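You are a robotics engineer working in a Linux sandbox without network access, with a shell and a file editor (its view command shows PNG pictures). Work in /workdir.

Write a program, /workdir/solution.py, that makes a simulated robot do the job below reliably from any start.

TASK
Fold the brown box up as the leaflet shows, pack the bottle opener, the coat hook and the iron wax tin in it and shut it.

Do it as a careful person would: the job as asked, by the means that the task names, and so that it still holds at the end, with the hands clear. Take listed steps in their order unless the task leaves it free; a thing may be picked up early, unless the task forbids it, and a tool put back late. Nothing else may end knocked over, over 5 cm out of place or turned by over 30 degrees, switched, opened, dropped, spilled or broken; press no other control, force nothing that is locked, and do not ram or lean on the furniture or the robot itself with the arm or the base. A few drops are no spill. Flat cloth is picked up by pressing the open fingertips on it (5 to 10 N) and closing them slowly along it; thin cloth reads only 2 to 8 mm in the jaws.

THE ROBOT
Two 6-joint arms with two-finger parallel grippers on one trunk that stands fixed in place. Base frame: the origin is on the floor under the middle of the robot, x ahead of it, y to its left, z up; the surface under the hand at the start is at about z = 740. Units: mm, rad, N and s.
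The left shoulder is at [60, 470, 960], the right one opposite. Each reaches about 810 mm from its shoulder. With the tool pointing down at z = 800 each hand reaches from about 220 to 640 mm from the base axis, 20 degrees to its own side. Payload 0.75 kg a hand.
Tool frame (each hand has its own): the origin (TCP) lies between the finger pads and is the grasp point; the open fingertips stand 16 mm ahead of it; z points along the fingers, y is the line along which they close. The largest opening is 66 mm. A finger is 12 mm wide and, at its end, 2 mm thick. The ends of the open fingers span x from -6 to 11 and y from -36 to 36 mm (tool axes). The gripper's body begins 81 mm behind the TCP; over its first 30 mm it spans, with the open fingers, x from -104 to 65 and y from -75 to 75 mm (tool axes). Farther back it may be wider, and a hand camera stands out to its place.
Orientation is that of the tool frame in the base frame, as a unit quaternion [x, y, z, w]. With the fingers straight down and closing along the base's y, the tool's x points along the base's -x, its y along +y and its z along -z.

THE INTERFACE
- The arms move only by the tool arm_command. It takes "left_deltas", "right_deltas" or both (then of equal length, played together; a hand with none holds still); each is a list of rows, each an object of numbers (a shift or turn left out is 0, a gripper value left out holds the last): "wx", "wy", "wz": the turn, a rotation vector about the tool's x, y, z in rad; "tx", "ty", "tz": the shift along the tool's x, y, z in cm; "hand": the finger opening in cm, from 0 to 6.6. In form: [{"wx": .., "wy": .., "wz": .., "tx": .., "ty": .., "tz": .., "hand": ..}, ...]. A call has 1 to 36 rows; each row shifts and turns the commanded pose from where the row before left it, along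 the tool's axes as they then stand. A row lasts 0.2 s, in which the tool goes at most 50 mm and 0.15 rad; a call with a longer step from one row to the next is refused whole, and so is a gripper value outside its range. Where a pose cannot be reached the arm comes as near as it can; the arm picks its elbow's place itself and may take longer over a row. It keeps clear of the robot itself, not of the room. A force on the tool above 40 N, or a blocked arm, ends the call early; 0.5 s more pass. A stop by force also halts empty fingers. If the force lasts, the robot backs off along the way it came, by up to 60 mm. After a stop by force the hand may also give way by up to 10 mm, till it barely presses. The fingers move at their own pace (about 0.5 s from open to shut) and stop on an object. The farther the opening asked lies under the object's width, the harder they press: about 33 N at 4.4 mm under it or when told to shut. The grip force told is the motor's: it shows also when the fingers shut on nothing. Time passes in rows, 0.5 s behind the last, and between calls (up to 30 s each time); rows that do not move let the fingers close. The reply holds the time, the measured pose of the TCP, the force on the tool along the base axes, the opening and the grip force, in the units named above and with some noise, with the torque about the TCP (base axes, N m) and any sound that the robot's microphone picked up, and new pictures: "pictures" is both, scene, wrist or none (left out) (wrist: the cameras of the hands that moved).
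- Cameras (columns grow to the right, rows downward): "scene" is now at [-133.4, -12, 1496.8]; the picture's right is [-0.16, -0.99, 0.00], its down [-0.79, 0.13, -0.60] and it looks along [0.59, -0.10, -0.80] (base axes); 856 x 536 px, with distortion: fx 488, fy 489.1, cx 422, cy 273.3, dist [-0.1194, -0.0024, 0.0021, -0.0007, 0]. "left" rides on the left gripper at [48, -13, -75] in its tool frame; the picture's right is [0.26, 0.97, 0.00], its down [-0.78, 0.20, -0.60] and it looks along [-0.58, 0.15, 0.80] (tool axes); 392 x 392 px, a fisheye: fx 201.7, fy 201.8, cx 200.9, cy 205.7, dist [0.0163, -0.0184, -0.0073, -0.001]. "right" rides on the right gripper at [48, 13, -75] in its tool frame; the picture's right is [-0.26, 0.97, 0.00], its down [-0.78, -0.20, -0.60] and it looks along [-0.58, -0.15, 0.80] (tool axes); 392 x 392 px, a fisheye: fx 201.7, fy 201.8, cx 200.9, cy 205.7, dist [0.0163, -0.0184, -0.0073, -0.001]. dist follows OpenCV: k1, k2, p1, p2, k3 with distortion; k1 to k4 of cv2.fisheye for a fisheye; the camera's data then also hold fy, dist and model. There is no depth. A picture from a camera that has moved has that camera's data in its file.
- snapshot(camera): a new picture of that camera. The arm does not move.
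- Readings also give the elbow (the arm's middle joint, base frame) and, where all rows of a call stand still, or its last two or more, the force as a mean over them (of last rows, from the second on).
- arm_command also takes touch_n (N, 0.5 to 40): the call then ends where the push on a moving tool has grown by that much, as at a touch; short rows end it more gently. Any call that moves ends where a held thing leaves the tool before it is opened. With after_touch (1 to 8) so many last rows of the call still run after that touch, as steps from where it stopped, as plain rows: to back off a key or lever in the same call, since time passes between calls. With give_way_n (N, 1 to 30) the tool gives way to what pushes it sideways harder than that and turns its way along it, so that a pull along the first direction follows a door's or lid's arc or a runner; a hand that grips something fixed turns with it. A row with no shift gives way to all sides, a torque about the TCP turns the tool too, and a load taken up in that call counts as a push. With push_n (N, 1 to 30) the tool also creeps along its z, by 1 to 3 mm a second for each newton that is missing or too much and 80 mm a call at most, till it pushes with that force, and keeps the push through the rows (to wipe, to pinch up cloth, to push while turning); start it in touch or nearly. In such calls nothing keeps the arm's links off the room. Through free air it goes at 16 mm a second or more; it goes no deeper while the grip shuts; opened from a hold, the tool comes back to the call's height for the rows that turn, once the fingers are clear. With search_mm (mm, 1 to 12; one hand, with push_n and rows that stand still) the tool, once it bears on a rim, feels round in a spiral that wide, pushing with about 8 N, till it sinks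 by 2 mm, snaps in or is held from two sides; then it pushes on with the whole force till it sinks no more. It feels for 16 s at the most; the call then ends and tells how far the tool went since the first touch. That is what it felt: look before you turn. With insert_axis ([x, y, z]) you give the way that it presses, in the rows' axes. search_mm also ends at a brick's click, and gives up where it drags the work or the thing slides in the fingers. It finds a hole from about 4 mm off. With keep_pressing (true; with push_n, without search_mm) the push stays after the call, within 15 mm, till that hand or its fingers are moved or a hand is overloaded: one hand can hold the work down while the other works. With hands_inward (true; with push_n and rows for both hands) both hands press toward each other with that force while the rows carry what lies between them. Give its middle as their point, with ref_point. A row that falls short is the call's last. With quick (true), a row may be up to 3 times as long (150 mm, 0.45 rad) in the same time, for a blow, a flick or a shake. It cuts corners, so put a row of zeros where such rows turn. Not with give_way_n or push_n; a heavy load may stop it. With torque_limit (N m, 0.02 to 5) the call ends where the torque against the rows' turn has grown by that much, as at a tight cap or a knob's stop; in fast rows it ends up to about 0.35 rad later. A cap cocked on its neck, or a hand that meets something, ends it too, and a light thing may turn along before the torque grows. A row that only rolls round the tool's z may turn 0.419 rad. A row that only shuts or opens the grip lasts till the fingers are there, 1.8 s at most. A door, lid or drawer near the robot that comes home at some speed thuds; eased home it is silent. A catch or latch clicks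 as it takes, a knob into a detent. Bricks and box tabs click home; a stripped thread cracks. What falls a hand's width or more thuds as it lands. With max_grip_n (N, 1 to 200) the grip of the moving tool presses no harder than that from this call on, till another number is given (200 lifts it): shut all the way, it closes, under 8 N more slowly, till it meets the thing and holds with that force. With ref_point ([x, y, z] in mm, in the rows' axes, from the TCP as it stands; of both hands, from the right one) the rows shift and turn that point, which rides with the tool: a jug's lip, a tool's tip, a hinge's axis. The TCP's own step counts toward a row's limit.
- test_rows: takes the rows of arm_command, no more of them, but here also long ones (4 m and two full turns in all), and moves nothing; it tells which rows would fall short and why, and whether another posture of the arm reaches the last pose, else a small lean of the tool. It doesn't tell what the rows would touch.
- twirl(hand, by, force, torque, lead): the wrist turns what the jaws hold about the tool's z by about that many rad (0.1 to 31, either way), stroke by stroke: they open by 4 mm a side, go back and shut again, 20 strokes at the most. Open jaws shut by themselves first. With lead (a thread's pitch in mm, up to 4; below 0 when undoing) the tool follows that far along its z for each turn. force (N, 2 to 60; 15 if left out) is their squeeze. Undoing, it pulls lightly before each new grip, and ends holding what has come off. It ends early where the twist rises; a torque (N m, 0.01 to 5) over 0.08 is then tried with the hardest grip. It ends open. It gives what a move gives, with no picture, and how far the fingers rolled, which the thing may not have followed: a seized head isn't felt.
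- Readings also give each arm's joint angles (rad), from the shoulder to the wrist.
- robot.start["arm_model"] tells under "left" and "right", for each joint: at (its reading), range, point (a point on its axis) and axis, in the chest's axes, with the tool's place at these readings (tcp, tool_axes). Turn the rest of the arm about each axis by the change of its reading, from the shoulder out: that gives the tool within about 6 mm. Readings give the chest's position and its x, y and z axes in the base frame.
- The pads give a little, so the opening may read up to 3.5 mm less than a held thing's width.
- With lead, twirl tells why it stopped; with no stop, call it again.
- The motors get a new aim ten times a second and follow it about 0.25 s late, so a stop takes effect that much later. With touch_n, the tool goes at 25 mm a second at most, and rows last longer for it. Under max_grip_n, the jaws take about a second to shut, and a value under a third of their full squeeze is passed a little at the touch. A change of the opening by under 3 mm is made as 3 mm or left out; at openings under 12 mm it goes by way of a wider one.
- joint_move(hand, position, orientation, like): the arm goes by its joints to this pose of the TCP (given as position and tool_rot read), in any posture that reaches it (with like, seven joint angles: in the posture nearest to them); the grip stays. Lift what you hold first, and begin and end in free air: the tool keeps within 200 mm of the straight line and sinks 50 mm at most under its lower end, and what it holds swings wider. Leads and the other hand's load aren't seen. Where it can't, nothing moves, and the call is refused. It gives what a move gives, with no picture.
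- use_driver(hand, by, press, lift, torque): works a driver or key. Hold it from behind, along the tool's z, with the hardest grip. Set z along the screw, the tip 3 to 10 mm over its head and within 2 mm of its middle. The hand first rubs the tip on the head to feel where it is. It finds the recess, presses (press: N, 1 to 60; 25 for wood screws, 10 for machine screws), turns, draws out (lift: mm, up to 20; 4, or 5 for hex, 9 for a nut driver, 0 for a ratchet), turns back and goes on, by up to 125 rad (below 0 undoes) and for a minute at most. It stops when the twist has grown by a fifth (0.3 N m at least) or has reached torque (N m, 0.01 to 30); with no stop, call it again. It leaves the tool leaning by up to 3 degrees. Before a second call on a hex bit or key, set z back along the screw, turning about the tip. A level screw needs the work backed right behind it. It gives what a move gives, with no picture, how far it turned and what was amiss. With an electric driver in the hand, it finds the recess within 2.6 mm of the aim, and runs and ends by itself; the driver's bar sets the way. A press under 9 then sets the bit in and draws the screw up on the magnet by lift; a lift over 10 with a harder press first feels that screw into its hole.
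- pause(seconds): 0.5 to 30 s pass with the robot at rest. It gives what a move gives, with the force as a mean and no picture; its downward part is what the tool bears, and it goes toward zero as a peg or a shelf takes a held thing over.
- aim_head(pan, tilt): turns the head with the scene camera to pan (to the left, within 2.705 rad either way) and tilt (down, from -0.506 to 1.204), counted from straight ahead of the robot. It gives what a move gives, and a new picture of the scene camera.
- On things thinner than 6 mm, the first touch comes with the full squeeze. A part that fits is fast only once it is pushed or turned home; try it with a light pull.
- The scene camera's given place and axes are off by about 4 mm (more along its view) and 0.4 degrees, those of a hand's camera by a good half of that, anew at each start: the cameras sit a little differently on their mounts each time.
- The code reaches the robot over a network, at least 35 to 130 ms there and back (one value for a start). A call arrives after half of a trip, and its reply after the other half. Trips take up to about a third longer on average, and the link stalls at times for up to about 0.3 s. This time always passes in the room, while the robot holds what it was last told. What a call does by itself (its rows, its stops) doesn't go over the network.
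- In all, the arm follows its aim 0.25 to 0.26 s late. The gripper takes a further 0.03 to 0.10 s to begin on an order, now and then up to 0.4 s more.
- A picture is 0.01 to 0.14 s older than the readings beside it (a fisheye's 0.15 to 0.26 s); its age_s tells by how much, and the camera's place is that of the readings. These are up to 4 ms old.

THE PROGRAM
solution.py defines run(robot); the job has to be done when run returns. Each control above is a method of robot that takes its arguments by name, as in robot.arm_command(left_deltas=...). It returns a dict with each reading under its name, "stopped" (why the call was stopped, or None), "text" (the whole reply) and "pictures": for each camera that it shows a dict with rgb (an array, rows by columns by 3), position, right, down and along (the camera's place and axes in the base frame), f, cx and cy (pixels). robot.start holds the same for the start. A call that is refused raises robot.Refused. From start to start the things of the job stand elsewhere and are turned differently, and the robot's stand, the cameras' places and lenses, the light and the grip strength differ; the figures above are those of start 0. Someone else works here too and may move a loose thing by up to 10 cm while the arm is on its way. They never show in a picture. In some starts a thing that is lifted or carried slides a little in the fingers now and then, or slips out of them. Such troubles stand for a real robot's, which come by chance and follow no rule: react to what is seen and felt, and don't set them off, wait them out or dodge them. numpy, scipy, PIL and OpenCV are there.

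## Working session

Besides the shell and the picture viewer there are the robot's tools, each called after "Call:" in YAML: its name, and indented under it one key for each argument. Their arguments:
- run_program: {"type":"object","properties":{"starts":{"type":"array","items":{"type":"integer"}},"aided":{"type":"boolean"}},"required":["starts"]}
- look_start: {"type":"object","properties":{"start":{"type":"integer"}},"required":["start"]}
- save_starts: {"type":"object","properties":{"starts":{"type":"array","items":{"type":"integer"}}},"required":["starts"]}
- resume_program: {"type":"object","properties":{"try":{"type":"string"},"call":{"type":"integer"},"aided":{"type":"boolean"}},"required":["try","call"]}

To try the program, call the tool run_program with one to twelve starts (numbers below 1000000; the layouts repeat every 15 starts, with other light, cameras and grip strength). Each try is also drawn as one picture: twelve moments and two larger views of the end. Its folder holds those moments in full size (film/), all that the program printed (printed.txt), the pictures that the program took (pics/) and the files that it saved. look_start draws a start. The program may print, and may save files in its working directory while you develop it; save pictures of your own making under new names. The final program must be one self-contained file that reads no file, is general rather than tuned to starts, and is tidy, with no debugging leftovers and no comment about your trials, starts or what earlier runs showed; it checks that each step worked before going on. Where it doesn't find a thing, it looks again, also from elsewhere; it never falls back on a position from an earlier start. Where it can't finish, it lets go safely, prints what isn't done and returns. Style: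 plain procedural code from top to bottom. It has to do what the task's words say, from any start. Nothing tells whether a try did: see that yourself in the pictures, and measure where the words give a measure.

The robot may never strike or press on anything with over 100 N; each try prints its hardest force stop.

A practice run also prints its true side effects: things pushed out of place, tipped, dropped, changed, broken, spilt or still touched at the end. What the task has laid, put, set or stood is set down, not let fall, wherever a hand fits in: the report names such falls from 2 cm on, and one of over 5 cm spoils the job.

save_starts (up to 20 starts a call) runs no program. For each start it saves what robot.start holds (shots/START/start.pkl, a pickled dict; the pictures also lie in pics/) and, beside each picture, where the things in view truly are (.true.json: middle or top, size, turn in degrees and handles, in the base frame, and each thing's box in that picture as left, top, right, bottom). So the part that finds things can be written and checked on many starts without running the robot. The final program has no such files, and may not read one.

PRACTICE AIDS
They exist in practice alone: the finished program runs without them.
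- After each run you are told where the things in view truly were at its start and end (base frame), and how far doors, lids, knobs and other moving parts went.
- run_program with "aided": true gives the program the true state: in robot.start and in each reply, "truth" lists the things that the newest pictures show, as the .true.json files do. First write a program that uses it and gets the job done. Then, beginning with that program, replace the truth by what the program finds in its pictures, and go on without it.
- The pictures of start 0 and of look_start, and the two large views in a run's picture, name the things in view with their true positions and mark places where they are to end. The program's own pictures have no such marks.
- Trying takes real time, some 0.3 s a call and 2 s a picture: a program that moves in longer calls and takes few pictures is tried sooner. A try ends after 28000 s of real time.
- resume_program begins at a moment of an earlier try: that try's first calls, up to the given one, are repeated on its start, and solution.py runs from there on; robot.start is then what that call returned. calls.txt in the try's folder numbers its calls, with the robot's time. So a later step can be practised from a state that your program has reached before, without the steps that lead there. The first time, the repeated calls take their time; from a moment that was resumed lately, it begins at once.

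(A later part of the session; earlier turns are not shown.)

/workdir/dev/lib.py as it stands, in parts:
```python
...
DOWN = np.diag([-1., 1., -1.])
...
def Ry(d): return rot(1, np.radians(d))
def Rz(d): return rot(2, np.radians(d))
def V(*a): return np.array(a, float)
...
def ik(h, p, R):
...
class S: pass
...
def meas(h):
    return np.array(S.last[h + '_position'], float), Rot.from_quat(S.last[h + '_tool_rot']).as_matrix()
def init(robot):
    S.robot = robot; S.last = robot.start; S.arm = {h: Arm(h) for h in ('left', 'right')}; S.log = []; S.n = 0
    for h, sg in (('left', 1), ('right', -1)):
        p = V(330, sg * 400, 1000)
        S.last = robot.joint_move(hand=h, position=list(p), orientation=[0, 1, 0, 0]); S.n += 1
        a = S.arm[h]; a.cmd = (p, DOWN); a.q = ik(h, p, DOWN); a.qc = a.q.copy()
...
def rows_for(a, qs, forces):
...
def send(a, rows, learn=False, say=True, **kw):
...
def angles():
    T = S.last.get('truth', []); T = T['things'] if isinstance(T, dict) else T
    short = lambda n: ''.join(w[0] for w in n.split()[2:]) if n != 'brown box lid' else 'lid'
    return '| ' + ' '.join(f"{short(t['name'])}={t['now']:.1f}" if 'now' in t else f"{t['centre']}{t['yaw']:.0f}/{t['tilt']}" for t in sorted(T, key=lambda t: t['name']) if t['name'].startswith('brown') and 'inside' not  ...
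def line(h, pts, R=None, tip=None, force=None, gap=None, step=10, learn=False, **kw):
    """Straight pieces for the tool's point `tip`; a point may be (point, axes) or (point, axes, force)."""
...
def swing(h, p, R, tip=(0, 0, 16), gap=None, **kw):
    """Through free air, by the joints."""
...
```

```bash
cd /workdir && ls && ls dev runs && cat dev/lib.py
```

```text
dev
pics
runs
shots
solution.py
start0
dev:
base.py
cam.py
geo.py
grip_view.py
kin.py
lib.py
mont.py
sysid.py

runs:
002_start0
003_start0
004_start0
005_start0
006_start0
007_start0
008_start0
009_start0
010_start0
011_start0
012_start0
013_start0
014_start0
import numpy as np, cv2, pickle
from scipy.spatial.transform import Rotation as Rot
np.set_printoptions(precision=1, suppress=True, linewidth=200)
DOWN = np.diag([-1., 1., -1.])
SHOULDER = {'left': np.array([60., 470., 960.]), 'right': np.array([60., -470., 960.])}
UPPER, FORE, WRIST = np.hypot(300., 59.55), 300., 200.
KINK = np.arctan2(59.55, 300.)
TOOL0 = np.array([[0., 0, 1], [0, 1, 0], [-1, 0, 0]])
STIFF = np.array([60., 265, 227, 15, 40, 10])
def rot(axis, a):
    c, s = np.cos(a), np.sin(a)
    i, j = (axis + 1) % 3, (axis + 2) % 3
    R = np.eye(3); R[i, i] = R[j, j] = c; R[j, i] = s; R[i, j] = -s
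    return R
def Rx(d): return rot(0, np.radians(d))
def Ry(d): return rot(1, np.radians(d))
def Rz(d): return rot(2, np.radians(d))
def V(*a): return np.array(a, float)
def fk(h, q):
    R = rot(2, q[0]); s = SHOULDER[h]
    axes = [R[:, 2], R[:, 1]]
    R = R @ rot(1, q[1]); e = s + R @ [59.55, 0, 300.]
    axes.append(R[:, 1]); R = R @ rot(1, q[2] - np.pi / 2); w = e + FORE * R[:, 0]
    axes.append(R[:, 0]); R = R @ rot(0, q[3])
    axes.append(R[:, 1]); R = R @ rot(1, q[4])
    axes.append(R[:, 0]); R = R @ rot(0, q[5])
    return w + WRIST * R[:, 0], R @ TOOL0, np.array([s, s, e, w, w, w]), np.array(axes)
def ik(h, p, R):
    d = p - WRIST * R[:, 2] - SHOULDER[h]
    r = np.linalg.norm(d)
    if r > 602: raise ValueError(f'{h} hand cannot reach {p}: {r:.0f}')
    q1 = np.arctan2(d[1], d[0])
    q3 = KINK + np.arccos((r * r - UPPER ** 2 - FORE ** 2) / (2 * UPPER * FORE))
    q2 = np.arctan2(np.hypot(d[0], d[1]), d[2]) - np.arccos((r * r + UPPER ** 2 - FORE ** 2) / (2 * UPPER * r)) - KINK
    M = (rot(2, q1) @ rot(1, q2 + q3 - np.pi / 2)).T @ R @ TOOL0.T
    return V(q1, q2, q3, np.arctan2(M[1, 0], -M[2, 0]), np.arccos(np.clip(M[0, 0], -1, 1)), np.arctan2(M[0, 1], M[0, 2]))
def jac(h, q, at):
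    p, R, pts, axes = fk(h, q)
    return np.cross(axes, at - pts).T
class S: pass
class Arm:
    def __init__(s, h):
        s.h = h; s.sign = np.zeros(6); s.bias = V(0, -19, -8.5, 0, 0, 0) / 1000; s.play = V(6.2, 13, 8.5, 4, 4.5, 7.5) / 1000
        s.gap = 66; s.force = np.zeros(3); s.tip = V(0, 0, 16)
def meas(h):
    return np.array(S.last[h + '_position'], float), Rot.from_quat(S.last[h + '_tool_rot']).as_matrix()
def init(robot):
    S.robot = robot; S.last = robot.start; S.arm = {h: Arm(h) for h in ('left', 'right')}; S.log = []; S.n = 0
    for h, sg in (('left', 1), ('right', -1)):
        p = V(330, sg * 400, 1000)
        S.last = robot.joint_move(hand=h, position=list(p), orientation=[0, 1, 0, 0]); S.n += 1
        a = S.arm[h]; a.cmd = (p, DOWN); a.q = ik(h, p, DOWN); a.qc = a.q.copy()
def between(P0, P1, t):
    return P0[0] + t * (P1[0] - P0[0]), P0[1] @ Rot.from_rotvec(t * Rot.from_matrix(P0[1].T @ P1[1]).as_rotvec()).as_matrix()
def rows_for(a, qs, forces):
    rows = []
    for q, f in zip(qs, forces):
        if abs(q[5]) > 3.0 or abs(q[3]) > 2.9 or q[4] > 2.15: raise ValueError(f'joint limit {q}')
        a.sign = np.clip(a.sign + (q - a.q) / 0.002, -1, 1); a.q = q
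        p, R = fk(a.h, q)[:2]
        a.qc = q + a.bias + a.play * a.sign + jac(a.h, q, p + R @ a.tip).T @ f / 1000 / STIFF
        P1 = fk(a.h, a.qc)[:2]; P0 = a.cmd
        n = int(np.ceil(max(np.linalg.norm(P1[0] - P0[0]) / 49, Rot.from_matrix(P0[1].T @ P1[1]).magnitude() / 0.147, 1e-6)))
        for k in range(n):
            P = between(P0, P1, (k + 1) / n)
            w = Rot.from_matrix(a.cmd[1].T @ P[1]).as_rotvec(); t = a.cmd[1].T @ (P[0] - a.cmd[0]) / 10
            rows.append(dict(zip(('wx', 'wy', 'wz', 'tx', 'ty', 'tz'), map(float, [*w, *t])))); a.cmd = P
    return rows
def send(a, rows, learn=False, say=True, **kw):
    h = a.h
    while rows:
        part, rows = rows[:36], rows[36:]
        S.last = S.robot.arm_command(**{h + '_deltas': part}, **({k: v for k, v in kw.items() if k != 'pictures'} if rows else kw)); S.n += 1
        if 'out of reach' in S.last['text']: raise RuntimeError(S.last['text'][-250:])
        if S.last['stopped']: break
    pm, Rm = meas(h); qm = ik(h, pm, Rm); p, R = fk(h, a.q)[:2]
    extra = [l for l in S.last['text'].split('\n') if not l.startswith(('left_', 'right_', 'time', 'chest', 'head', 'left joints', 'right joints', 'stops so far'))]
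    S.log.append(dict(h=h, q=qm, qd=a.q, qc=a.qc, sign=a.sign.copy(), learn=learn, F=S.last[h + '_contact_force']))
    if say: print(S.n, h[0], 'want', p + R @ a.tip, 'err', pm + Rm @ a.tip - p - R @ a.tip, 'F', S.last[h + '_contact_force'], 'gap', S.last[h + '_finger_gap'], *extra, angles())
    if 'measured one' in S.last['text']: a.cmd = (pm, Rm); a.q = qm
    elif learn: a.bias = a.bias + 0.7 * (a.q - qm)
def angles():
    T = S.last.get('truth', []); T = T['things'] if isinstance(T, dict) else T
    short = lambda n: ''.join(w[0] for w in n.split()[2:]) if n != 'brown box lid' else 'lid'
    return '| ' + ' '.join(f"{short(t['name'])}={t['now']:.1f}" if 'now' in t else f"{t['centre']}{t['yaw']:.0f}/{t['tilt']}" for t in sorted(T, key=lambda t: t['name']) if t['name'].startswith('brown') and 'inside' not in t['name'] and abs(t.get('now', 1)) >= 0.35)
def line(h, pts, R=None, tip=None, force=None, gap=None, step=10, learn=False, **kw):
    """Straight pieces for the tool's point `tip`; a point may be (point, axes) or (point, axes, force)."""
    a = S.arm[h]
    if tip is not None: a.tip = V(*tip)
    p0, R0 = fk(h, a.q)[:2]; P0 = (p0 + R0 @ a.tip, R0); qs = []; fs = []
    f1 = V(0, 0, 0) if force is None else V(*force)
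    for P in pts:
        if isinstance(P, tuple):
            if P[1] is not None: R = P[1]
            if len(P) > 2: f1 = V(*P[2])
            P = P[0]
        P1 = (V(*P), R0 if R is None else R)
        n = int(np.ceil(max(np.linalg.norm(P1[0] - P0[0]) / step, Rot.from_matrix(P0[1].T @ P1[1]).magnitude() / min(0.12, step * 0.012), 1e-6)))
        for k in range(1, n + 1):
            p, Rk = between(P0, P1, k / n); qs.append(ik(h, p - Rk @ a.tip, Rk)); fs.append(a.force + (f1 - a.force) * k / n)
        P0 = P1; a.force = f1
    rows = rows_for(a, qs, fs)
    if gap is not None: rows[0]['hand'] = gap / 10; a.gap = gap
    send(a, rows, learn, **kw)
def swing(h, p, R, tip=(0, 0, 16), gap=None, **kw):
    """Through free air, by the joints."""
    a = S.arm[h]; a.tip = V(*tip); a.force = V(0, 0, 0)
    q1 = ik(h, V(*p) - R @ a.tip, R); q0 = a.q
    P = [fk(h, q0 + (q1 - q0) * t)[:2] for t in np.linspace(0, 1, 11)]
    n = int(np.ceil(10 * max(max(np.linalg.norm(B[0] - A[0]) / 42, Rot.from_matrix(A[1].T @ B[1]).magnitude() / 0.135, 1e-6) for A, B in zip(P, P[1:]))))
    ts = list(np.arange(1, n) / n) + [1 - 0.3 / n, 1]
    rows = rows_for(a, [q0 + (q1 - q0) * t for t in ts], [a.force] * len(ts))
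    if gap is not None: rows[0]['hand'] = gap / 10; a.gap = gap
    send(a, rows, True, **kw)
def thing(name):
    T = S.last['truth']; T = T['things'] if isinstance(T, dict) else T
    return next(t for t in T if t['name'] == name)
```

```bash
cd /workdir && head -c 5000 runs/014_start0/printed.txt; echo; diff <(cat dev/lib.py) solution.py | head -120
```

```text
220 [(0, 'ok'), (15, 'body; short by 36.0 mm'), (30, 'body; short by 67.0 mm'), (45, 'body; short by 82.0 mm'), (60, 'body; short by 96.0 mm')]
250 [(0, 'ok'), (15, 'ok'), (30, 'body; short by 42.0 mm'), (45, 'body; short by 65.0 mm'), (60, 'body; short by 89.0 mm')]
280 [(0, 'ok'), (15, 'ok'), (30, 'ok'), (45, 'body; short by 54.0 mm'), (60, 'body; short by 86.0 mm')]
190 [(0, 'body; short by 75.0 mm'), (20, 'body; short by 90.0 mm'), (40, 'body; short by 106.0 mm')]
220 [(0, 'body; short by 10.0 mm'), (20, 'body; short by 13.0 mm'), (40, 'body; short by 25.0 mm')]
250 [(0, 'ok'), (20, 'ok'), (40, 'ok')]
-30 [(0, 'ok'), (10, 'ok'), (20, 'ok')]
-50 [(0, 'ok'), (10, 'ok'), (20, 'ok')]
-70 [(0, 'ok'), (10, 'ok'), (20, 'ok')]
8 l want [420.  50. 745.] err [ 3.  -0.9  3.7] F [-0.9, -3.3, 21.8] gap 0.0 | [433.0, 9.0, 741.0]-1/0
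11 r want [281. -45. 739.] err [-0.1 -0.2  2.6] F [-5.0, -9.0, 11.6] gap 66.1 | [433.0, 9.0, 741.0]-1/0
12 r want [297. -45. 739.] err [-12.8   4.    2.9] F [-13.7, -14.7, 16.4] gap 66.1 | [433.0, 9.0, 741.0]-1/0
13 r want [297. -45. 739.] err [-9.7  5.5  3. ] F [-12.7, -7.6, 11.4] gap 66.1 | [433.0, 9.0, 741.0]-1/0
14 r want [297.  -45.  739.7] err [-6.9  5.4  2.3] F [-8.3, -1.2, 3.6] gap 66.1 | [435.0, 10.0, 741.0]0/0
15 r want [297.  -45.  740.4] err [-4.7  5.2  2.8] F [-6.7, 1.9, -1.1] gap 66.1 | [437.0, 11.0, 741.0]1/0
16 r want [297.  -45.  741.1] err [-3.8  5.2  2.3] F [-4.5, 2.8, -2.4] gap 66.1 | [437.0, 11.0, 741.0]1/0 fw=0.4
17 r want [297.  -45.  741.8] err [-3.5  4.3  1.8] F [-5.9, 2.5, -3.0] gap 66.1 | [438.0, 11.0, 741.0]1/0 fw=0.4
18 r want [297.  -45.  742.5] err [-3.1  3.3  0.7] F [-5.4, 3.6, -2.9] gap 66.1 | [438.0, 11.0, 741.0]1/0 fw=0.4
19 r want [297.  -45.  743.2] err [-2.8  2.9  0.2] F [-4.8, 3.6, -4.0] gap 66.1 | [438.0, 12.0, 741.0]1/0 fw=0.4
20 r want [297.  -45.  743.9] err [-2.6  2.6 -0.3] F [-5.4, 2.4, -3.8] gap 66.1 | [438.0, 12.0, 741.0]2/0 fw=0.4
21 r want [297.  -45.  744.6] err [14.4 -7.   1.4] F [1.1, 0.7, -3.4] gap 66.1 | [438.0, 12.0, 741.0]2/0 fw=0.4
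22 r want [281. -45. 744.] err [ 1.3 -1.5  0.7] F [3.0, 5.1, -3.2] gap 66.1 | [438.0, 12.0, 741.0]2/0 fw=0.4
25 r want [286. -45. 739.] err [-0.1 -2.2  2.5] F [-7.4, -10.9, 15.2] gap 66.1 | [438.0, 12.0, 741.0]2/0 fw=0.4
26 r want [302. -45. 739.] err [-12.2   3.5   2.8] F [-13.0, -12.9, 16.3] gap 66.1 | [438.0, 12.0, 741.0]2/0 fw=0.4
27 r want [302. -45. 739.] err [-7.3  5.   3. ] F [-10.7, -7.1, 8.0] gap 66.1 | [439.0, 12.0, 741.0]2/0 fw=0.4
28 r want [302.  -45.  739.7] err [-7.   5.   2.3] F [-10.1, -4.1, 5.0] gap 66.1 | [439.0, 12.0, 741.0]2/0 fw=0.4
29 r want [302.  -45.  740.4] err [-4.9  4.8  2. ] F [-6.6, 1.5, -1.3] gap 66.1 | [440.0, 13.0, 741.0]2/0 fw=0.4
30 r want [302.  -45.  741.1] err [-4.5  4.6  1.3] F [-6.2, 1.7, -4.2] gap 66.1 | [440.0, 13.0, 741.0]2/0 fw=0.4
31 r want [302.  -45.  741.8] err [-4.2  4.5  0.8] F [-5.8, 3.9, -4.9] gap 66.1 | [441.0, 13.0, 741.0]2/0 fw=0.4 ls=0.5
32 r want [302.  -45.  742.5] err [-3.9  4.4  0.3] F [-4.8, 5.7, -4.0] gap 66.1 | [441.0, 13.0, 741.0]3/0 fw=0.4 ls=0.7
33 r want [302.  -45.  743.2] err [-3.7  4.2 -0.2] F [-4.3, 5.6, -3.7] gap 66.1 | [441.0, 13.0, 741.0]3/0 fw=0.4 ls=0.9
34 r want [302.  -45.  743.9] err [-3.6  4.2 -0.3] F [-5.4, 4.0, -5.3] gap 66.1 | [441.0, 13.0, 741.0]3/0 fw=0.4 ls=1.6
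35 r want [302.  -45.  744.6] err [-3.1  1.7 -0.4] F [-4.2, 1.7, -2.7] gap 66.1 | [441.0, 13.0, 741.0]3/0 fw=0.4 ls=1.8
36 r want [286. -45. 744.] err [ 0.6 -0.4 -0.6] F [2.7, 4.8, -3.3] gap 66.1 | [442.0, 13.0, 741.0]3/0 fw=0.4 ls=1.5

117a118,152
> def probe(h, p, R, tip):
>     a = S.arm[h]; P = V(*p) - R @ V(*tip)
>     w = Rot.from_matrix(a.cmd[1].T @ R).as_rotvec(); t = a.cmd[1].T @ (P + [0, 0, 150] - a.cmd[0]) / 10
>     t2 = R.T @ V(0, 0, -15)
>     r = S.robot.test_rows(**{h + '_deltas': [dict(zip(('wx', 'wy', 'wz', 'tx', 'ty', 'tz'), map(float, [*w, *t]))), dict(zip(('tx', 'ty', 'tz'), map(float, t2)))]})
>     s = r['text']
>     return 'ok' if 'short' not in s else s[s.find('(') + 8:s.find(' and')].replace("the arm would meet the robot's ", '')
> def run(robot):
>     init(robot)
>     tip = (0, 33, 16)
>     swing('right', [330, -100, 900], Rz(90) @ DOWN, tip=tip, say=False)
>     for x in (220, 250, 280):
>         print(x, [(t, probe('right', [x, -30, 740], Ry(-t) @ Rz(90) @ DOWN, tip)) for t in (0, 15, 30, 45, 60)])
>     for x in (190, 220, 250):
>         print(x, [(t, probe('right', [x, -30, 740], Rx(t) @ Rz(0) @ DOWN, (0, 0, 16))) for t in (0, 20, 40)])
>     RL = Rx(-35) @ Ry(15) @ Rz(90) @ DOWN
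>     swing('right', [330, -200, 900], Rz(90) @ DOWN, tip=tip, say=False)
>     swing('left', [420, 10, 800], RL, gap=0, say=False)
>     line('left', [[420, 10, 755]], learn=True, say=False)
>     for y in (-30, -50, -70):
>         print(y, [(t, probe('right', [281, y, 740], Rz(15) @ Rx(t) @ Ry(-35) @ Rz(90) @ DOWN, tip)) for t in (0, 10, 20)])
>     RL = Rx(-35) @ Ry(15) @ Rz(90) @ DOWN
>     line('left', [[420, 50, 755]], learn=True, say=False)
>     line('left', [[420, 50, 745], ([420, 50, 745], None, (0, 0, -5)), ([420, 50, 745], None, (0, 0, -15))], step=3)
>     for name, RR, F, z in (('C', Rz(15) @ Rx(10) @ Ry(-30) @ Rz(90) @ DOWN, 3, 739),) * 2:
>         x = thing('brown box')['centre'][0] - 140
>         swing('right', [x - 12, -45, 800], RR, tip=tip, say=False)
>         line('right', [[x - 12, -45, 755]], learn=True, say=False)
>         line('right', [[x - 12, -45, z]], step=3)
>         line('right', [[x + 4, -45, z]], step=3)
>         line('right', [[x + 4, -45, z]], step=3, force=(F, 0, 0), pictures='wrist')
>         for k in range(1, 9):
>             line('right', [[x + 4, -45, z + 0.7 * k]], step=1, force=(F, 0, 0))
>             if thing('brown box left side')['now'] > 1.4 * (1 + (S.n > 25)): break
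>         line('right', [[x - 12, -45, z + 5]], step=8)
```

View /workdir/start0/pics/000_scene.png

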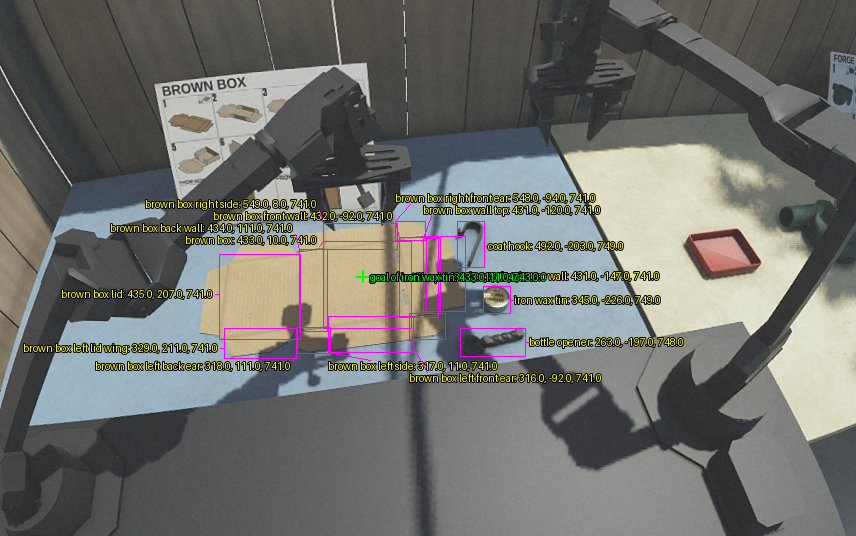

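```bash
cd /workdir && python3 -c "import mujoco" 2>&1 | tail -1; cat >> dev/lib.py <<'EOF'
def path(h, steps, tip=None, learn=False, **kw):
    """One row for each step (point, axes, gap, force)."""
    a = S.arm[h]
    if tip is not None: a.tip = V(*tip)
    rows = []
    for p, R, gap, f in steps:
        r = rows_for(a, [ik(h, V(*p) - R @ a.tip, R)], [V(*f)])
        if gap is not None and gap != a.gap: r[0]['hand'] = gap / 10; a.gap = gap
        rows += r; a.force = V(*f)
    send(a, rows, learn, **kw)
EOF
cat > dev/e1.py <<'EOF'
def tilt(h):
    p, R = meas(h)
    return np.degrees(np.arcsin(R[2, 1]))
def run(robot):
    init(robot)
    R0 = Rz(90) @ DOWN
    x, y = 433 - 140 - 5 + 33, 20
    swing('left', [x, y, 830], R0, gap=66, say=False)
    line('left', [[x, y, 790]], learn=True, pictures='wrist')
    Rr = lambda d: Ry(d) @ R0      # d>0 raises the outer (-x) finger
    line('left', [[x, y, 755]], R=Rr(-8), learn=True)
    line('left', [[x, y, 744], ([x, y, 744], None, (0, 0, -8))], step=2, pictures='wrist')
    gap = 66
    for k, d in enumerate((-6, -4, -2, 0, 2, 4, 6, 8, 10, 12)):
        gap = max(gap - 3, 45) if k >= 1 else gap
        path('left', [([x, y, 741.5 + abs(d + 2.6) * 0.5], Rr(d), gap, (0, 0, -12))] * 2, max_grip_n=10, pictures='wrist' if k % 3 == 0 else 'none')
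        print('   tilt', round(tilt('left'), 1), 'grip', S.last['left_gripper_force'], S.last['left_ft_torque'])
EOF
cat dev/lib.py dev/e1.py > solution.py
```

```text
(no output)
```

Call:
run_program:
  starts: [0]
  aided: true

```text
start 0: the program ran to its end; ended at 23 s after 16 calls; force stops 0; side effects: gift box is still touched; gift box left side is still touched; picture: runs/015_start0/film.png
truly, at the start (base frame, mm): brown box middle [433.0, 10.0, 741.0], turned -1.0 degrees; bottle opener middle [263.0, -197.0, 748.0], turned 95.0 degrees; brown box inside top [433.0, 11.0, 743.0], turned -1.0 degrees; coat hook middle [492.0, -203.0, 749.0], turned 150.0 degrees; iron wax tin middle [345.0, -226.0, 749.0], turned 75.0 degrees; brown box left side middle [317.0, 11.0, 741.0], turned to 0.0 degrees (shut 90.0, open 0.0); brown box left front ear middle [316.0, -92.0, 741.0], turned to -0.0 degrees (shut 90.0, open 0.0); brown box left back ear middle [318.0, 111.0, 741.0], turned to 0.0 degrees (shut 90.0, open 0.0); brown box front wall middle [432.0, -92.0, 741.0], turned to -0.0 degrees (shut 90.0, open 0.0); brown box back wall middle [434.0, 111.0, 741.0], turned to -0.0 degrees (shut 90.0, open 0.0); brown box wall top middle [431.0, -120.0, 741.0], turned to -0.0 degrees (shut 90.0, open 0.0); brown box inner wall middle [431.0, -147.0, 741.0], turned to -0.0 degrees (shut 90.0, open 0.0); brown box right side middle [549.0, 8.0, 741.0], turned to 0.0 degrees (shut 90.0, open 0.0); brown box left lid wing middle [329.0, 211.0, 741.0], turned to 0.0 degrees (shut 90.0, open 0.0); brown box right front ear middle [548.0, -94.0, 741.0], turned to -0.0 degrees (shut 90.0, open 0.0); brown box lid middle [435.0, 207.0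, 741.0], turned to 0.0 degrees (shut 90.0, open 0.0)
truly, at the end (base frame, mm): brown box middle [433.0, 9.0, 741.0], turned -1.0 degrees; bottle opener middle [263.0, -197.0, 748.0], turned 95.0 degrees; brown box inside top [433.0, 11.0, 743.0], turned -1.0 degrees; coat hook middle [492.0, -203.0, 749.0], turned 150.0 degrees; iron wax tin middle [345.0, -226.0, 749.0], turned 75.0 degrees; brown box left side middle [317.0, 11.0, 747.0], turned to 12.0 degrees (shut 90.0, open 0.0); brown box left back ear middle [319.0, 111.0, 747.0], turned to 0.1 degrees (shut 90.0, open 0.0); brown box left front ear middle [316.0, -92.0, 747.0], turned to -0.0 degrees (shut 90.0, open 0.0); brown box back wall middle [434.0, 110.0, 741.0], turned to 0.1 degrees (shut 90.0, open 0.0); brown box front wall middle [432.0, -92.0, 742.0], turned to 0.0 degrees (shut 90.0, open 0.0); brown box wall top middle [431.0, -120.0, 742.0], turned to -0.0 degrees (shut 90.0, open 0.0); brown box left lid wing middle [329.0, 211.0, 742.0], turned to 0.0 degrees (shut 90.0, open 0.0); brown box inner wall middle [431.0, -147.0, 742.0], turned to -0.0 degrees (shut 90.0, open 0.0); brown box lid middle [435.0, 206.0, 742.0], turned to -0.0 degrees (shut 90.0, open 0.0); brown box right side middle [549.0, 8.0, 742.0], turned to -0.0 degrees (shut 90.0, open 0.0); brown box right front ear middle [548.0, -95.0, 742.0], turned to -0.0 degrees (shut 90.0, open 0.0)
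truly, parts that move: brown box left side turns from 90 (shut) to 0 (open) degrees: 0 at the start, 0 to 12 on the way, 12 at the end; brown box left front ear turns from 90 (shut) to 0 (open) degrees: -0 at the start, -0 to -0 on the way, -0 at the end; brown box left back ear turns from 90 (shut) to 0 (open) degrees: 0 at the start, 0 to 0.1 on the way, 0.1 at the end; brown box front wall turns from 90 (shut) to 0 (open) degrees: -0 at the start, -0 to -0 on the way, 0 at the end; brown box back wall turns from 90 (shut) to 0 (open) degrees: -0 at the start, -0 to 0.1 on the way, 0.1 at the end; brown box wall top turns from 90 (shut) to 0 (open) degrees: -0 at the start, -0 to -0 on the way, -0 at the end; brown box inner wall turns from 90 (shut) to 0 (open) degrees: -0 at the start, -0 to -0 on the way, -0 at the end; brown box right side turns from 90 (shut) to 0 (open) degrees: 0 at the start, 0 to 0 on the way, -0 at the end
4 l want [321.  20. 790.] err [-0.9  0.1 -0.5] F [1.0, -1.8, 1.8] gap 66.1 | [433.0, 10.0, 741.0]-1/0
5 l want [321.  20. 755.] err [ 1.1 -1.   0.5] F [0.8, 0.0, 1.3] gap 66.1 | [433.0, 10.0, 741.0]-1/0
6 l want [321.  20. 744.] err [-0.1  0.8  3.1] F [1.0, 0.9, 14.9] gap 65.5 | [433.0, 10.0, 741.0]-1/0
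7 l want [321.   20.  743.2] err [-0.1  0.9  2.4] F [-2.0, 3.5, 15.3] gap 65.5 | [433.0, 10.0, 741.0]-1/0
   tilt -5.2 grip 0.0 [0.03, 0.44, -0.01]
8 l want [321.   20.  742.2] err [-1.6  0.5  2.3] F [-3.1, 5.1, 17.7] gap 62.4 | [433.0, 10.0, 741.0]-1/0
   tilt -3.4 grip 0.1 [-0.05, 0.47, -0.04]
9 l want [321.   20.  741.8] err [-3.2  0.2  1.9] F [-4.4, 7.4, 18.2] gap 59.6 | [433.0, 10.0, 741.0]-1/0
   tilt -1.3 grip 0.5 [-0.06, 0.45, 0.06]
10 l want [321.   20.  742.8] err [-3.6  0.2  1.4] F [-5.2, 5.9, 15.6] gap 56.3 | [433.0, 9.0, 741.0]-1/0
   tilt 0.2 grip 0.1 [-0.1, -0.51, 0.12]
11 l want [321.   20.  743.8] err [-2.4 -0.1  1.3] F [-5.9, 6.6, 16.6] gap 53.5 | [433.0, 9.0, 741.0]-1/0 ls=1.9
   tilt 1.9 grip 0.8 [-0.08, -0.54, 0.07]
12 l want [321.   20.  744.8] err [-2.3 -0.3  1.6] F [-6.2, 5.6, 15.6] gap 53.2 | [433.0, 9.0, 741.0]-1/0 ls=4.3
   tilt 4.0 grip 8.4 [-0.08, -0.52, 0.28]
13 l want [321.   20.  745.8] err [-2.6 -0.4  1.7] F [-7.0, 7.1, 17.4] gap 53.2 | [433.0, 9.0, 741.0]-1/0 ls=6.1
   tilt 5.7 grip 8.5 [-0.09, -0.57, 0.25]
14 l want [321.   20.  746.8] err [-2.2 -0.6  1.6] F [-7.1, 8.2, 18.2] gap 53.2 | [433.0, 9.0, 741.0]-1/0 ls=7.9
   tilt 7.4 grip 7.9 [-0.07, -0.58, 0.18]
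15 l want [321.   20.  747.8] err [-2.1 -0.7  1.7] F [-6.8, 5.6, 16.1] gap 52.9 | [433.0, 9.0, 741.0]-1/0 ls=9.8
   tilt 9.2 grip 8.4 [-0.03, -0.61, 0.17]
16 l want [321.   20.  748.8] err [-1.9 -0.7  1.8] F [-6.7, 5.8, 18.1] gap 52.9 | [433.0, 9.0, 741.0]-1/0 ls=11.9
   tilt 11.2 grip 8.1 [-0.06, -0.62, 0.17]
```

```bash
cd /workdir && python3 - <<'EOF'
s=open('dev/lib.py').read()
i=s.index('def path(')
s=s[:i]+'''def path(h, steps, finger=0, learn=False, **kw):
    """One row for each step (point, axes, gap, force); the point is the tip of that finger."""
    a = S.arm[h]; rows = []
    for p, R, gap, f in steps:
        a.tip = V(0, finger * gap / 2, 16)
        r = rows_for(a, [ik(h, V(*p) - R @ a.tip, R)], [V(*f)])
        if abs(gap - a.gap) >= 3: r[0]['hand'] = float(gap) / 10; a.gap = gap
        rows += r; a.force = V(*f)
    send(a, rows, learn, **kw)
'''
open('dev/lib.py','w').write(s)
EOF
cat > dev/e1.py <<'EOF'
def tilt(h):
    p, R = meas(h)
    return np.degrees(np.arcsin(R[2, 1]))
def run(robot):
    init(robot)
    R0 = Rz(90) @ DOWN
    x, y = 433 - 140 - 5 + 33, 20
    swing('left', [x, y, 830], R0, gap=66, say=False)
    line('left', [[x, y, 790]], learn=True)
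    Rr = lambda d: Ry(d) @ R0      # d>0 raises the outer (-x) finger
    line('left', [[x, y, 755]], R=Rr(-8), learn=True)
    line('left', [[x, y, 744], ([x, y, 744], None, (0, 0, -8))], step=2)
    F = (0, 0, -12)
    path('left', [([x, y, 741.5 + abs(d + 2.6) * 0.5], Rr(d), g, F) for d, g in ((-6, 66), (-4, 63), (-2, 60), (-2, 57), (-2, 54), (-2, 51), (-2, 51), (-2, 51), (0, 51), (2, 51), (4, 51), (6, 51), (8, 51), (10, 51))], max_grip_n=12)
    p, R = meas('left'); g = S.last['left_finger_gap']; tip = p + R @ V(0, -g / 2, 16); tip[2] = 742
    print('inner tip', tip, 'gap', g)
    g = 51
    def go(d, g1, **kw):
        g0 = S.arm['left'].gap; n = int(abs(g1 - g0) / 3)
        path('left', [(tip, Rr(d), g0 + np.sign(g1 - g0) * 3 * (k + 1), F) for k in range(n)] + [(tip, Rr(d), g1, F)] * 2, finger=-1, max_grip_n=20, **kw)
        print('   tilt', round(tilt('left'), 1), 'grip', S.last['left_gripper_force'], S.last['left_ft_torque'])
    for g1 in (45, 60, 36, 60, 24, 54, 12, 48, 3, 45):
        go(10, g1, pictures='both' if g1 == 12 else 'none')
    go(15, 45); go(20, 45); go(25, 45); go(25, 3, pictures='both'); go(25, 45)
    S.last = robot.pause(seconds=20); print(angles())
    go(30, 45); go(35, 45); go(40, 45); go(40, 3, pictures='both'); go(40, 45)
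    S.last = robot.pause(seconds=20); print(angles())
EOF
cat dev/lib.py dev/e1.py > solution.py
```

```text
(no output)
```

Call:
run_program:
  starts: [0]
  aided: true

```text
start 0: the program crashed; ended at 81 s after 25 calls; force stops 0; side effects: gift box is still touched; picture: runs/016_start0/film.png
truly, at the start (base frame, mm): brown box middle [433.0, 10.0, 741.0], turned -1.0 degrees; bottle opener middle [263.0, -197.0, 748.0], turned 95.0 degrees; brown box inside top [433.0, 11.0, 743.0], turned -1.0 degrees; coat hook middle [492.0, -203.0, 749.0], turned 150.0 degrees; iron wax tin middle [345.0, -226.0, 749.0], turned 75.0 degrees; brown box left side middle [317.0, 11.0, 741.0], turned to 0.0 degrees (shut 90.0, open 0.0); brown box left front ear middle [316.0, -92.0, 741.0], turned to -0.0 degrees (shut 90.0, open 0.0); brown box left back ear middle [318.0, 111.0, 741.0], turned to 0.0 degrees (shut 90.0, open 0.0); brown box front wall middle [432.0, -92.0, 741.0], turned to -0.0 degrees (shut 90.0, open 0.0); brown box back wall middle [434.0, 111.0, 741.0], turned to -0.0 degrees (shut 90.0, open 0.0); brown box wall top middle [431.0, -120.0, 741.0], turned to -0.0 degrees (shut 90.0, open 0.0); brown box inner wall middle [431.0, -147.0, 741.0], turned to -0.0 degrees (shut 90.0, open 0.0); brown box right side middle [549.0, 8.0, 741.0], turned to 0.0 degrees (shut 90.0, open 0.0); brown box left lid wing middle [329.0, 211.0, 741.0], turned to 0.0 degrees (shut 90.0, open 0.0); brown box right front ear middle [548.0, -94.0, 741.0], turned to -0.0 degrees (shut 90.0, open 0.0); brown box lid middle [435.0, 207.0, 741.0], turned to 0.0 degrees (shut 90.0, open 0.0)
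truly, at the end (base frame, mm): brown box middle [436.0, 7.0, 741.0], turned -1.0 degrees; bottle opener middle [263.0, -197.0, 748.0], turned 95.0 degrees; brown box inside top [436.0, 9.0, 743.0], turned -1.0 degrees; coat hook middle [492.0, -203.0, 749.0], turned 150.0 degrees; iron wax tin middle [345.0, -226.0, 749.0], turned 75.0 degrees; brown box left side middle [320.0, 10.0, 742.0], turned to 0.3 degrees (shut 90.0, open 0.0); brown box left back ear middle [322.0, 110.0, 742.0], turned to 0.3 degrees (shut 90.0, open 0.0); brown box left front ear middle [318.0, -93.0, 742.0], turned to 0.0 degrees (shut 90.0, open 0.0); brown box back wall middle [438.0, 108.0, 742.0], turned to 0.1 degrees (shut 90.0, open 0.0); brown box front wall middle [434.0, -94.0, 742.0], turned to 0.2 degrees (shut 90.0, open 0.0); brown box wall top middle [433.0, -122.0, 742.0], turned to -0.0 degrees (shut 90.0, open 0.0); brown box inner wall middle [433.0, -149.0, 742.0], turned to -0.0 degrees (shut 90.0, open 0.0); brown box left lid wing middle [334.0, 210.0, 742.0], turned to 0.1 degrees (shut 90.0, open 0.0); brown box lid middle [440.0, 204.0, 742.0], turned to -0.1 degrees (shut 90.0, open 0.0); brown box right side middle [552.0, 5.0, 742.0], turned to -0.0 degrees (shut 90.0, open 0.0); brown box right back ear middle [554.0, 106.0, 742.0], turned to 0.2 degrees (shut 90.0, open 0.0)
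truly, parts that move: brown box left side turns from 90 (shut) to 0 (open) degrees: 0 at the start, 0 to 11.2 on the way, 0.3 at the end; brown box left front ear turns from 90 (shut) to 0 (open) degrees: -0 at the start, -0 to 0.1 on the way, 0 at the end; brown box left back ear turns from 90 (shut) to 0 (open) degrees: 0 at the start, 0 to 0.3 on the way, 0.3 at the end; brown box front wall turns from 90 (shut) to 0 (open) degrees: -0 at the start, -0 to 0.3 on the way, 0.2 at the end; brown box back wall turns from 90 (shut) to 0 (open) degrees: -0 at the start, -0 to 0.1 on the way, 0.1 at the end; brown box wall top turns from 90 (shut) to 0 (open) degrees: -0 at the start, -0 to -0 on the way, -0 at the end; brown box inner wall turns from 90 (shut) to 0 (open) degrees: -0 at the start, -0 to -0 on the way, -0 at the end; brown box right side turns from 90 (shut) to 0 (open) degrees: 0 at the start, 0 to 0 on the way, -0 at the end
6 l want [341.9  17.8 742. ] err [-2.2 -0.8  4.4] F [-7.2, 5.2, 19.2] gap 2.2 | [430.0, 7.0, 741.0]-1/0
   tilt 9.3 grip 0.1 [-0.12, 0.01, 0.12]
17 l want [341.9  17.8 742. ] err [ 1.2 -1.3  3.7] F [4.0, -6.0, 11.1] gap 45.1 | [434.0, 7.0, 741.0]-1/0
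   tilt 9.3 grip 0.0 [0.03, -0.25, -0.12]
18 l want [341.9  17.8 742. ] err [ 1.5 -1.6  4.1] F [-3.8, 3.7, 16.9] gap 44.5 | [434.0, 7.0, 741.0]-1/0
   tilt 14.2 grip 0.1 [-0.03, -0.44, 0.05]
19 l want [341.9  17.8 742. ] err [ 1.8 -1.9  4.8] F [-5.8, 5.7, 19.4] gap 44.2 | [434.0, 7.0, 741.0]-1/0
   tilt 18.5 grip 0.1 [-0.08, -0.42, 0.08]
20 l want [341.9  17.8 742. ] err [ 2.1 -1.6  5.3] F [-6.1, 4.8, 20.3] gap 44.0 | [434.0, 7.0, 741.0]-1/0
   tilt 22.8 grip 0.0 [-0.09, -0.41, 0.12]
21 l want [341.9  17.8 742. ] err [-0.3 -0.3  5.9] F [-10.2, 8.5, 22.7] gap 1.1 | [431.0, 8.0, 741.0]-1/0
   tilt 22.9 grip 0.0 [-0.17, 0.05, 0.02]
22 l want [341.9  17.8 742. ] err [ 3.2 -1.6  5.6] F [4.5, -5.3, 12.3] gap 44.2 | [436.0, 7.0, 741.0]-1/0
   tilt 22.8 grip 0.0 [-0.11, -0.15, -0.05]
| [436.0, 7.0, 741.0]-1/0
23 l want [341.9  17.8 742. ] err [ 3.7 -1.2  6. ] F [-6.6, 4.8, 19.8] gap 43.7 | [436.0, 7.0, 741.0]-1/0
   tilt 27.6 grip 0.1 [-0.11, -0.4, 0.1]
24 l want [341.9  17.8 742. ] err [ 3.8 -1.   6.4] F [-4.8, 2.5, 21.3] gap 43.7 | [436.0, 7.0, 741.0]-1/0
   tilt 31.6 grip 0.1 [-0.19, -0.37, -0.14]
Traceback (most recent call last):
  File "solution.py", line 152, in run
    go(30, 45); go(35, 45); go(40, 45); go(40, 3, pictures='both'); go(40, 45)
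                            ~~^^^^^^^^
  File "solution.py", line 146, in go
    path('left', [(tip, Rr(d), g0 + np.sign(g1 - g0) * 3 * (k + 1), F) for k in range(n)] + [(tip, Rr(d), g1, F)] * 2, finger=-1, max_grip_n=20, **kw)
    ~~~~^^^^^^^^^^^^^^^^^^^^^^^^^^^^^^^^^^^^^^^^^^^^^^^^^^^^^^^^^^^^^^^^^^^^^^^^^^^^^^^^^^^^^^^^^^^^^^^^^^^^^^^^^^^^^^^^^^^^^^^^^^^^^^^^^^^^^^^^^^^^^^
  File "solution.py", line 123, in path
    r = rows_for(a, [ik(h, V(*p) - R @ a.tip, R)], [V(*f)])
                     ~~^^^^^^^^^^^^^^^^^^^^^^^^^
  File "solution.py", line 31, in ik
    if r > 602: raise ValueError(f'{h} hand cannot reach {p}: {r:.0f}')
                ^^^^^^^^^^^^^^^^^^^^^^^^^^^^^^^^^^^^^^^^^^^^^^^^^^^^^^^
ValueError: left hand cannot reach [335.   17.8 768.7]: 607
```

```bash
cd /workdir && head -24 runs/016_start0/printed.txt
```

```text
4 l want [321.  20. 790.] err [-1.5  0.5 -0.2] F [1.7, -1.0, 1.2] gap 66.1 | [433.0, 10.0, 741.0]-1/0
5 l want [321.  20. 755.] err [1.4 0.2 0.6] F [1.4, -0.6, 2.0] gap 66.1 | [433.0, 10.0, 741.0]-1/0
6 l want [321.  20. 744.] err [ 0.4 -0.3  3.3] F [0.9, 1.6, 15.7] gap 65.5 | [433.0, 10.0, 741.0]-1/0
7 l want [321.   20.  747.8] err [-4.6 -1.7  1.6] F [-7.0, 6.9, 17.7] gap 51.8 | [431.0, 9.0, 741.0]-1/0 ls=10.9
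inner tip [341.9  17.8 742. ] gap 51.8
8 l want [341.9  17.8 742. ] err [-3.7 -0.3  3.8] F [-5.2, 6.1, 19.5] gap 49.6 | [431.0, 9.0, 741.0]-1/0 ls=11.2
   tilt 9.7 grip 16.4 [0.13, -0.55, -0.11]
9 l want [341.9  17.8 742. ] err [ 0.8 -1.4  3.2] F [3.8, -4.3, 9.6] gap 59.6 | [434.0, 8.0, 741.0]-1/0
   tilt 9.6 grip 0.0 [0.07, -0.34, -0.01]
10 l want [341.9  17.8 742. ] err [-0.3 -1.2  3.3] F [-4.5, 3.7, 16.8] gap 34.2 | [432.0, 8.0, 741.0]-1/0
   tilt 9.6 grip 0.0 [-0.02, -0.33, -0.01]
11 l want [341.9  17.8 742. ] err [ 0.9 -1.7  3.4] F [4.7, -6.4, 9.1] gap 59.9 | [434.0, 8.0, 741.0]-1/0
   tilt 9.4 grip 0.0 [0.01, -0.31, -0.11]
12 l want [341.9  17.8 742. ] err [-1.7 -1.   3.7] F [-7.6, 6.7, 19.2] gap 22.7 | [430.0, 8.0, 741.0]-1/0
   tilt 9.5 grip 0.0 [-0.12, -0.29, 0.08]
13 l want [341.9  17.8 742. ] err [ 0.8 -1.6  3.5] F [3.8, -5.2, 10.1] gap 53.8 | [434.0, 7.0, 741.0]-1/0
   tilt 9.4 grip 0.2 [0.01, -0.31, -0.14]
14 l want [341.9  17.8 742. ] err [-1.6 -1.1  4. ] F [-6.3, 6.2, 20.0] gap 10.6 | [431.0, 7.0, 741.0]-1/0
   tilt 9.3 grip 0.0 [-0.09, -0.03, 0.07]
15 l want [341.9  17.8 742. ] err [ 1.2 -1.7  3.6] F [3.9, -7.1, 9.8] gap 47.6 | [434.0, 7.0, 741.0]-1/0
   tilt 9.2 grip 0.1 [0.0, -0.25, -0.13]
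16 l want [341.9  17.8 742. ] err [-2.2 -0.8  4.4] F [-7.2, 5.2, 19.2] gap 2.2 | [430.0, 7.0, 741.0]-1/0
   tilt 9.3 grip 0.1 [-0.12, 0.01, 0.12]
17 l want [341.9  17.8 742. ] err [ 1.2 -1.3  3.7] F [4.0, -6.0, 11.1] gap 45.1 | [434.0, 7.0, 741.0]-1/0
```

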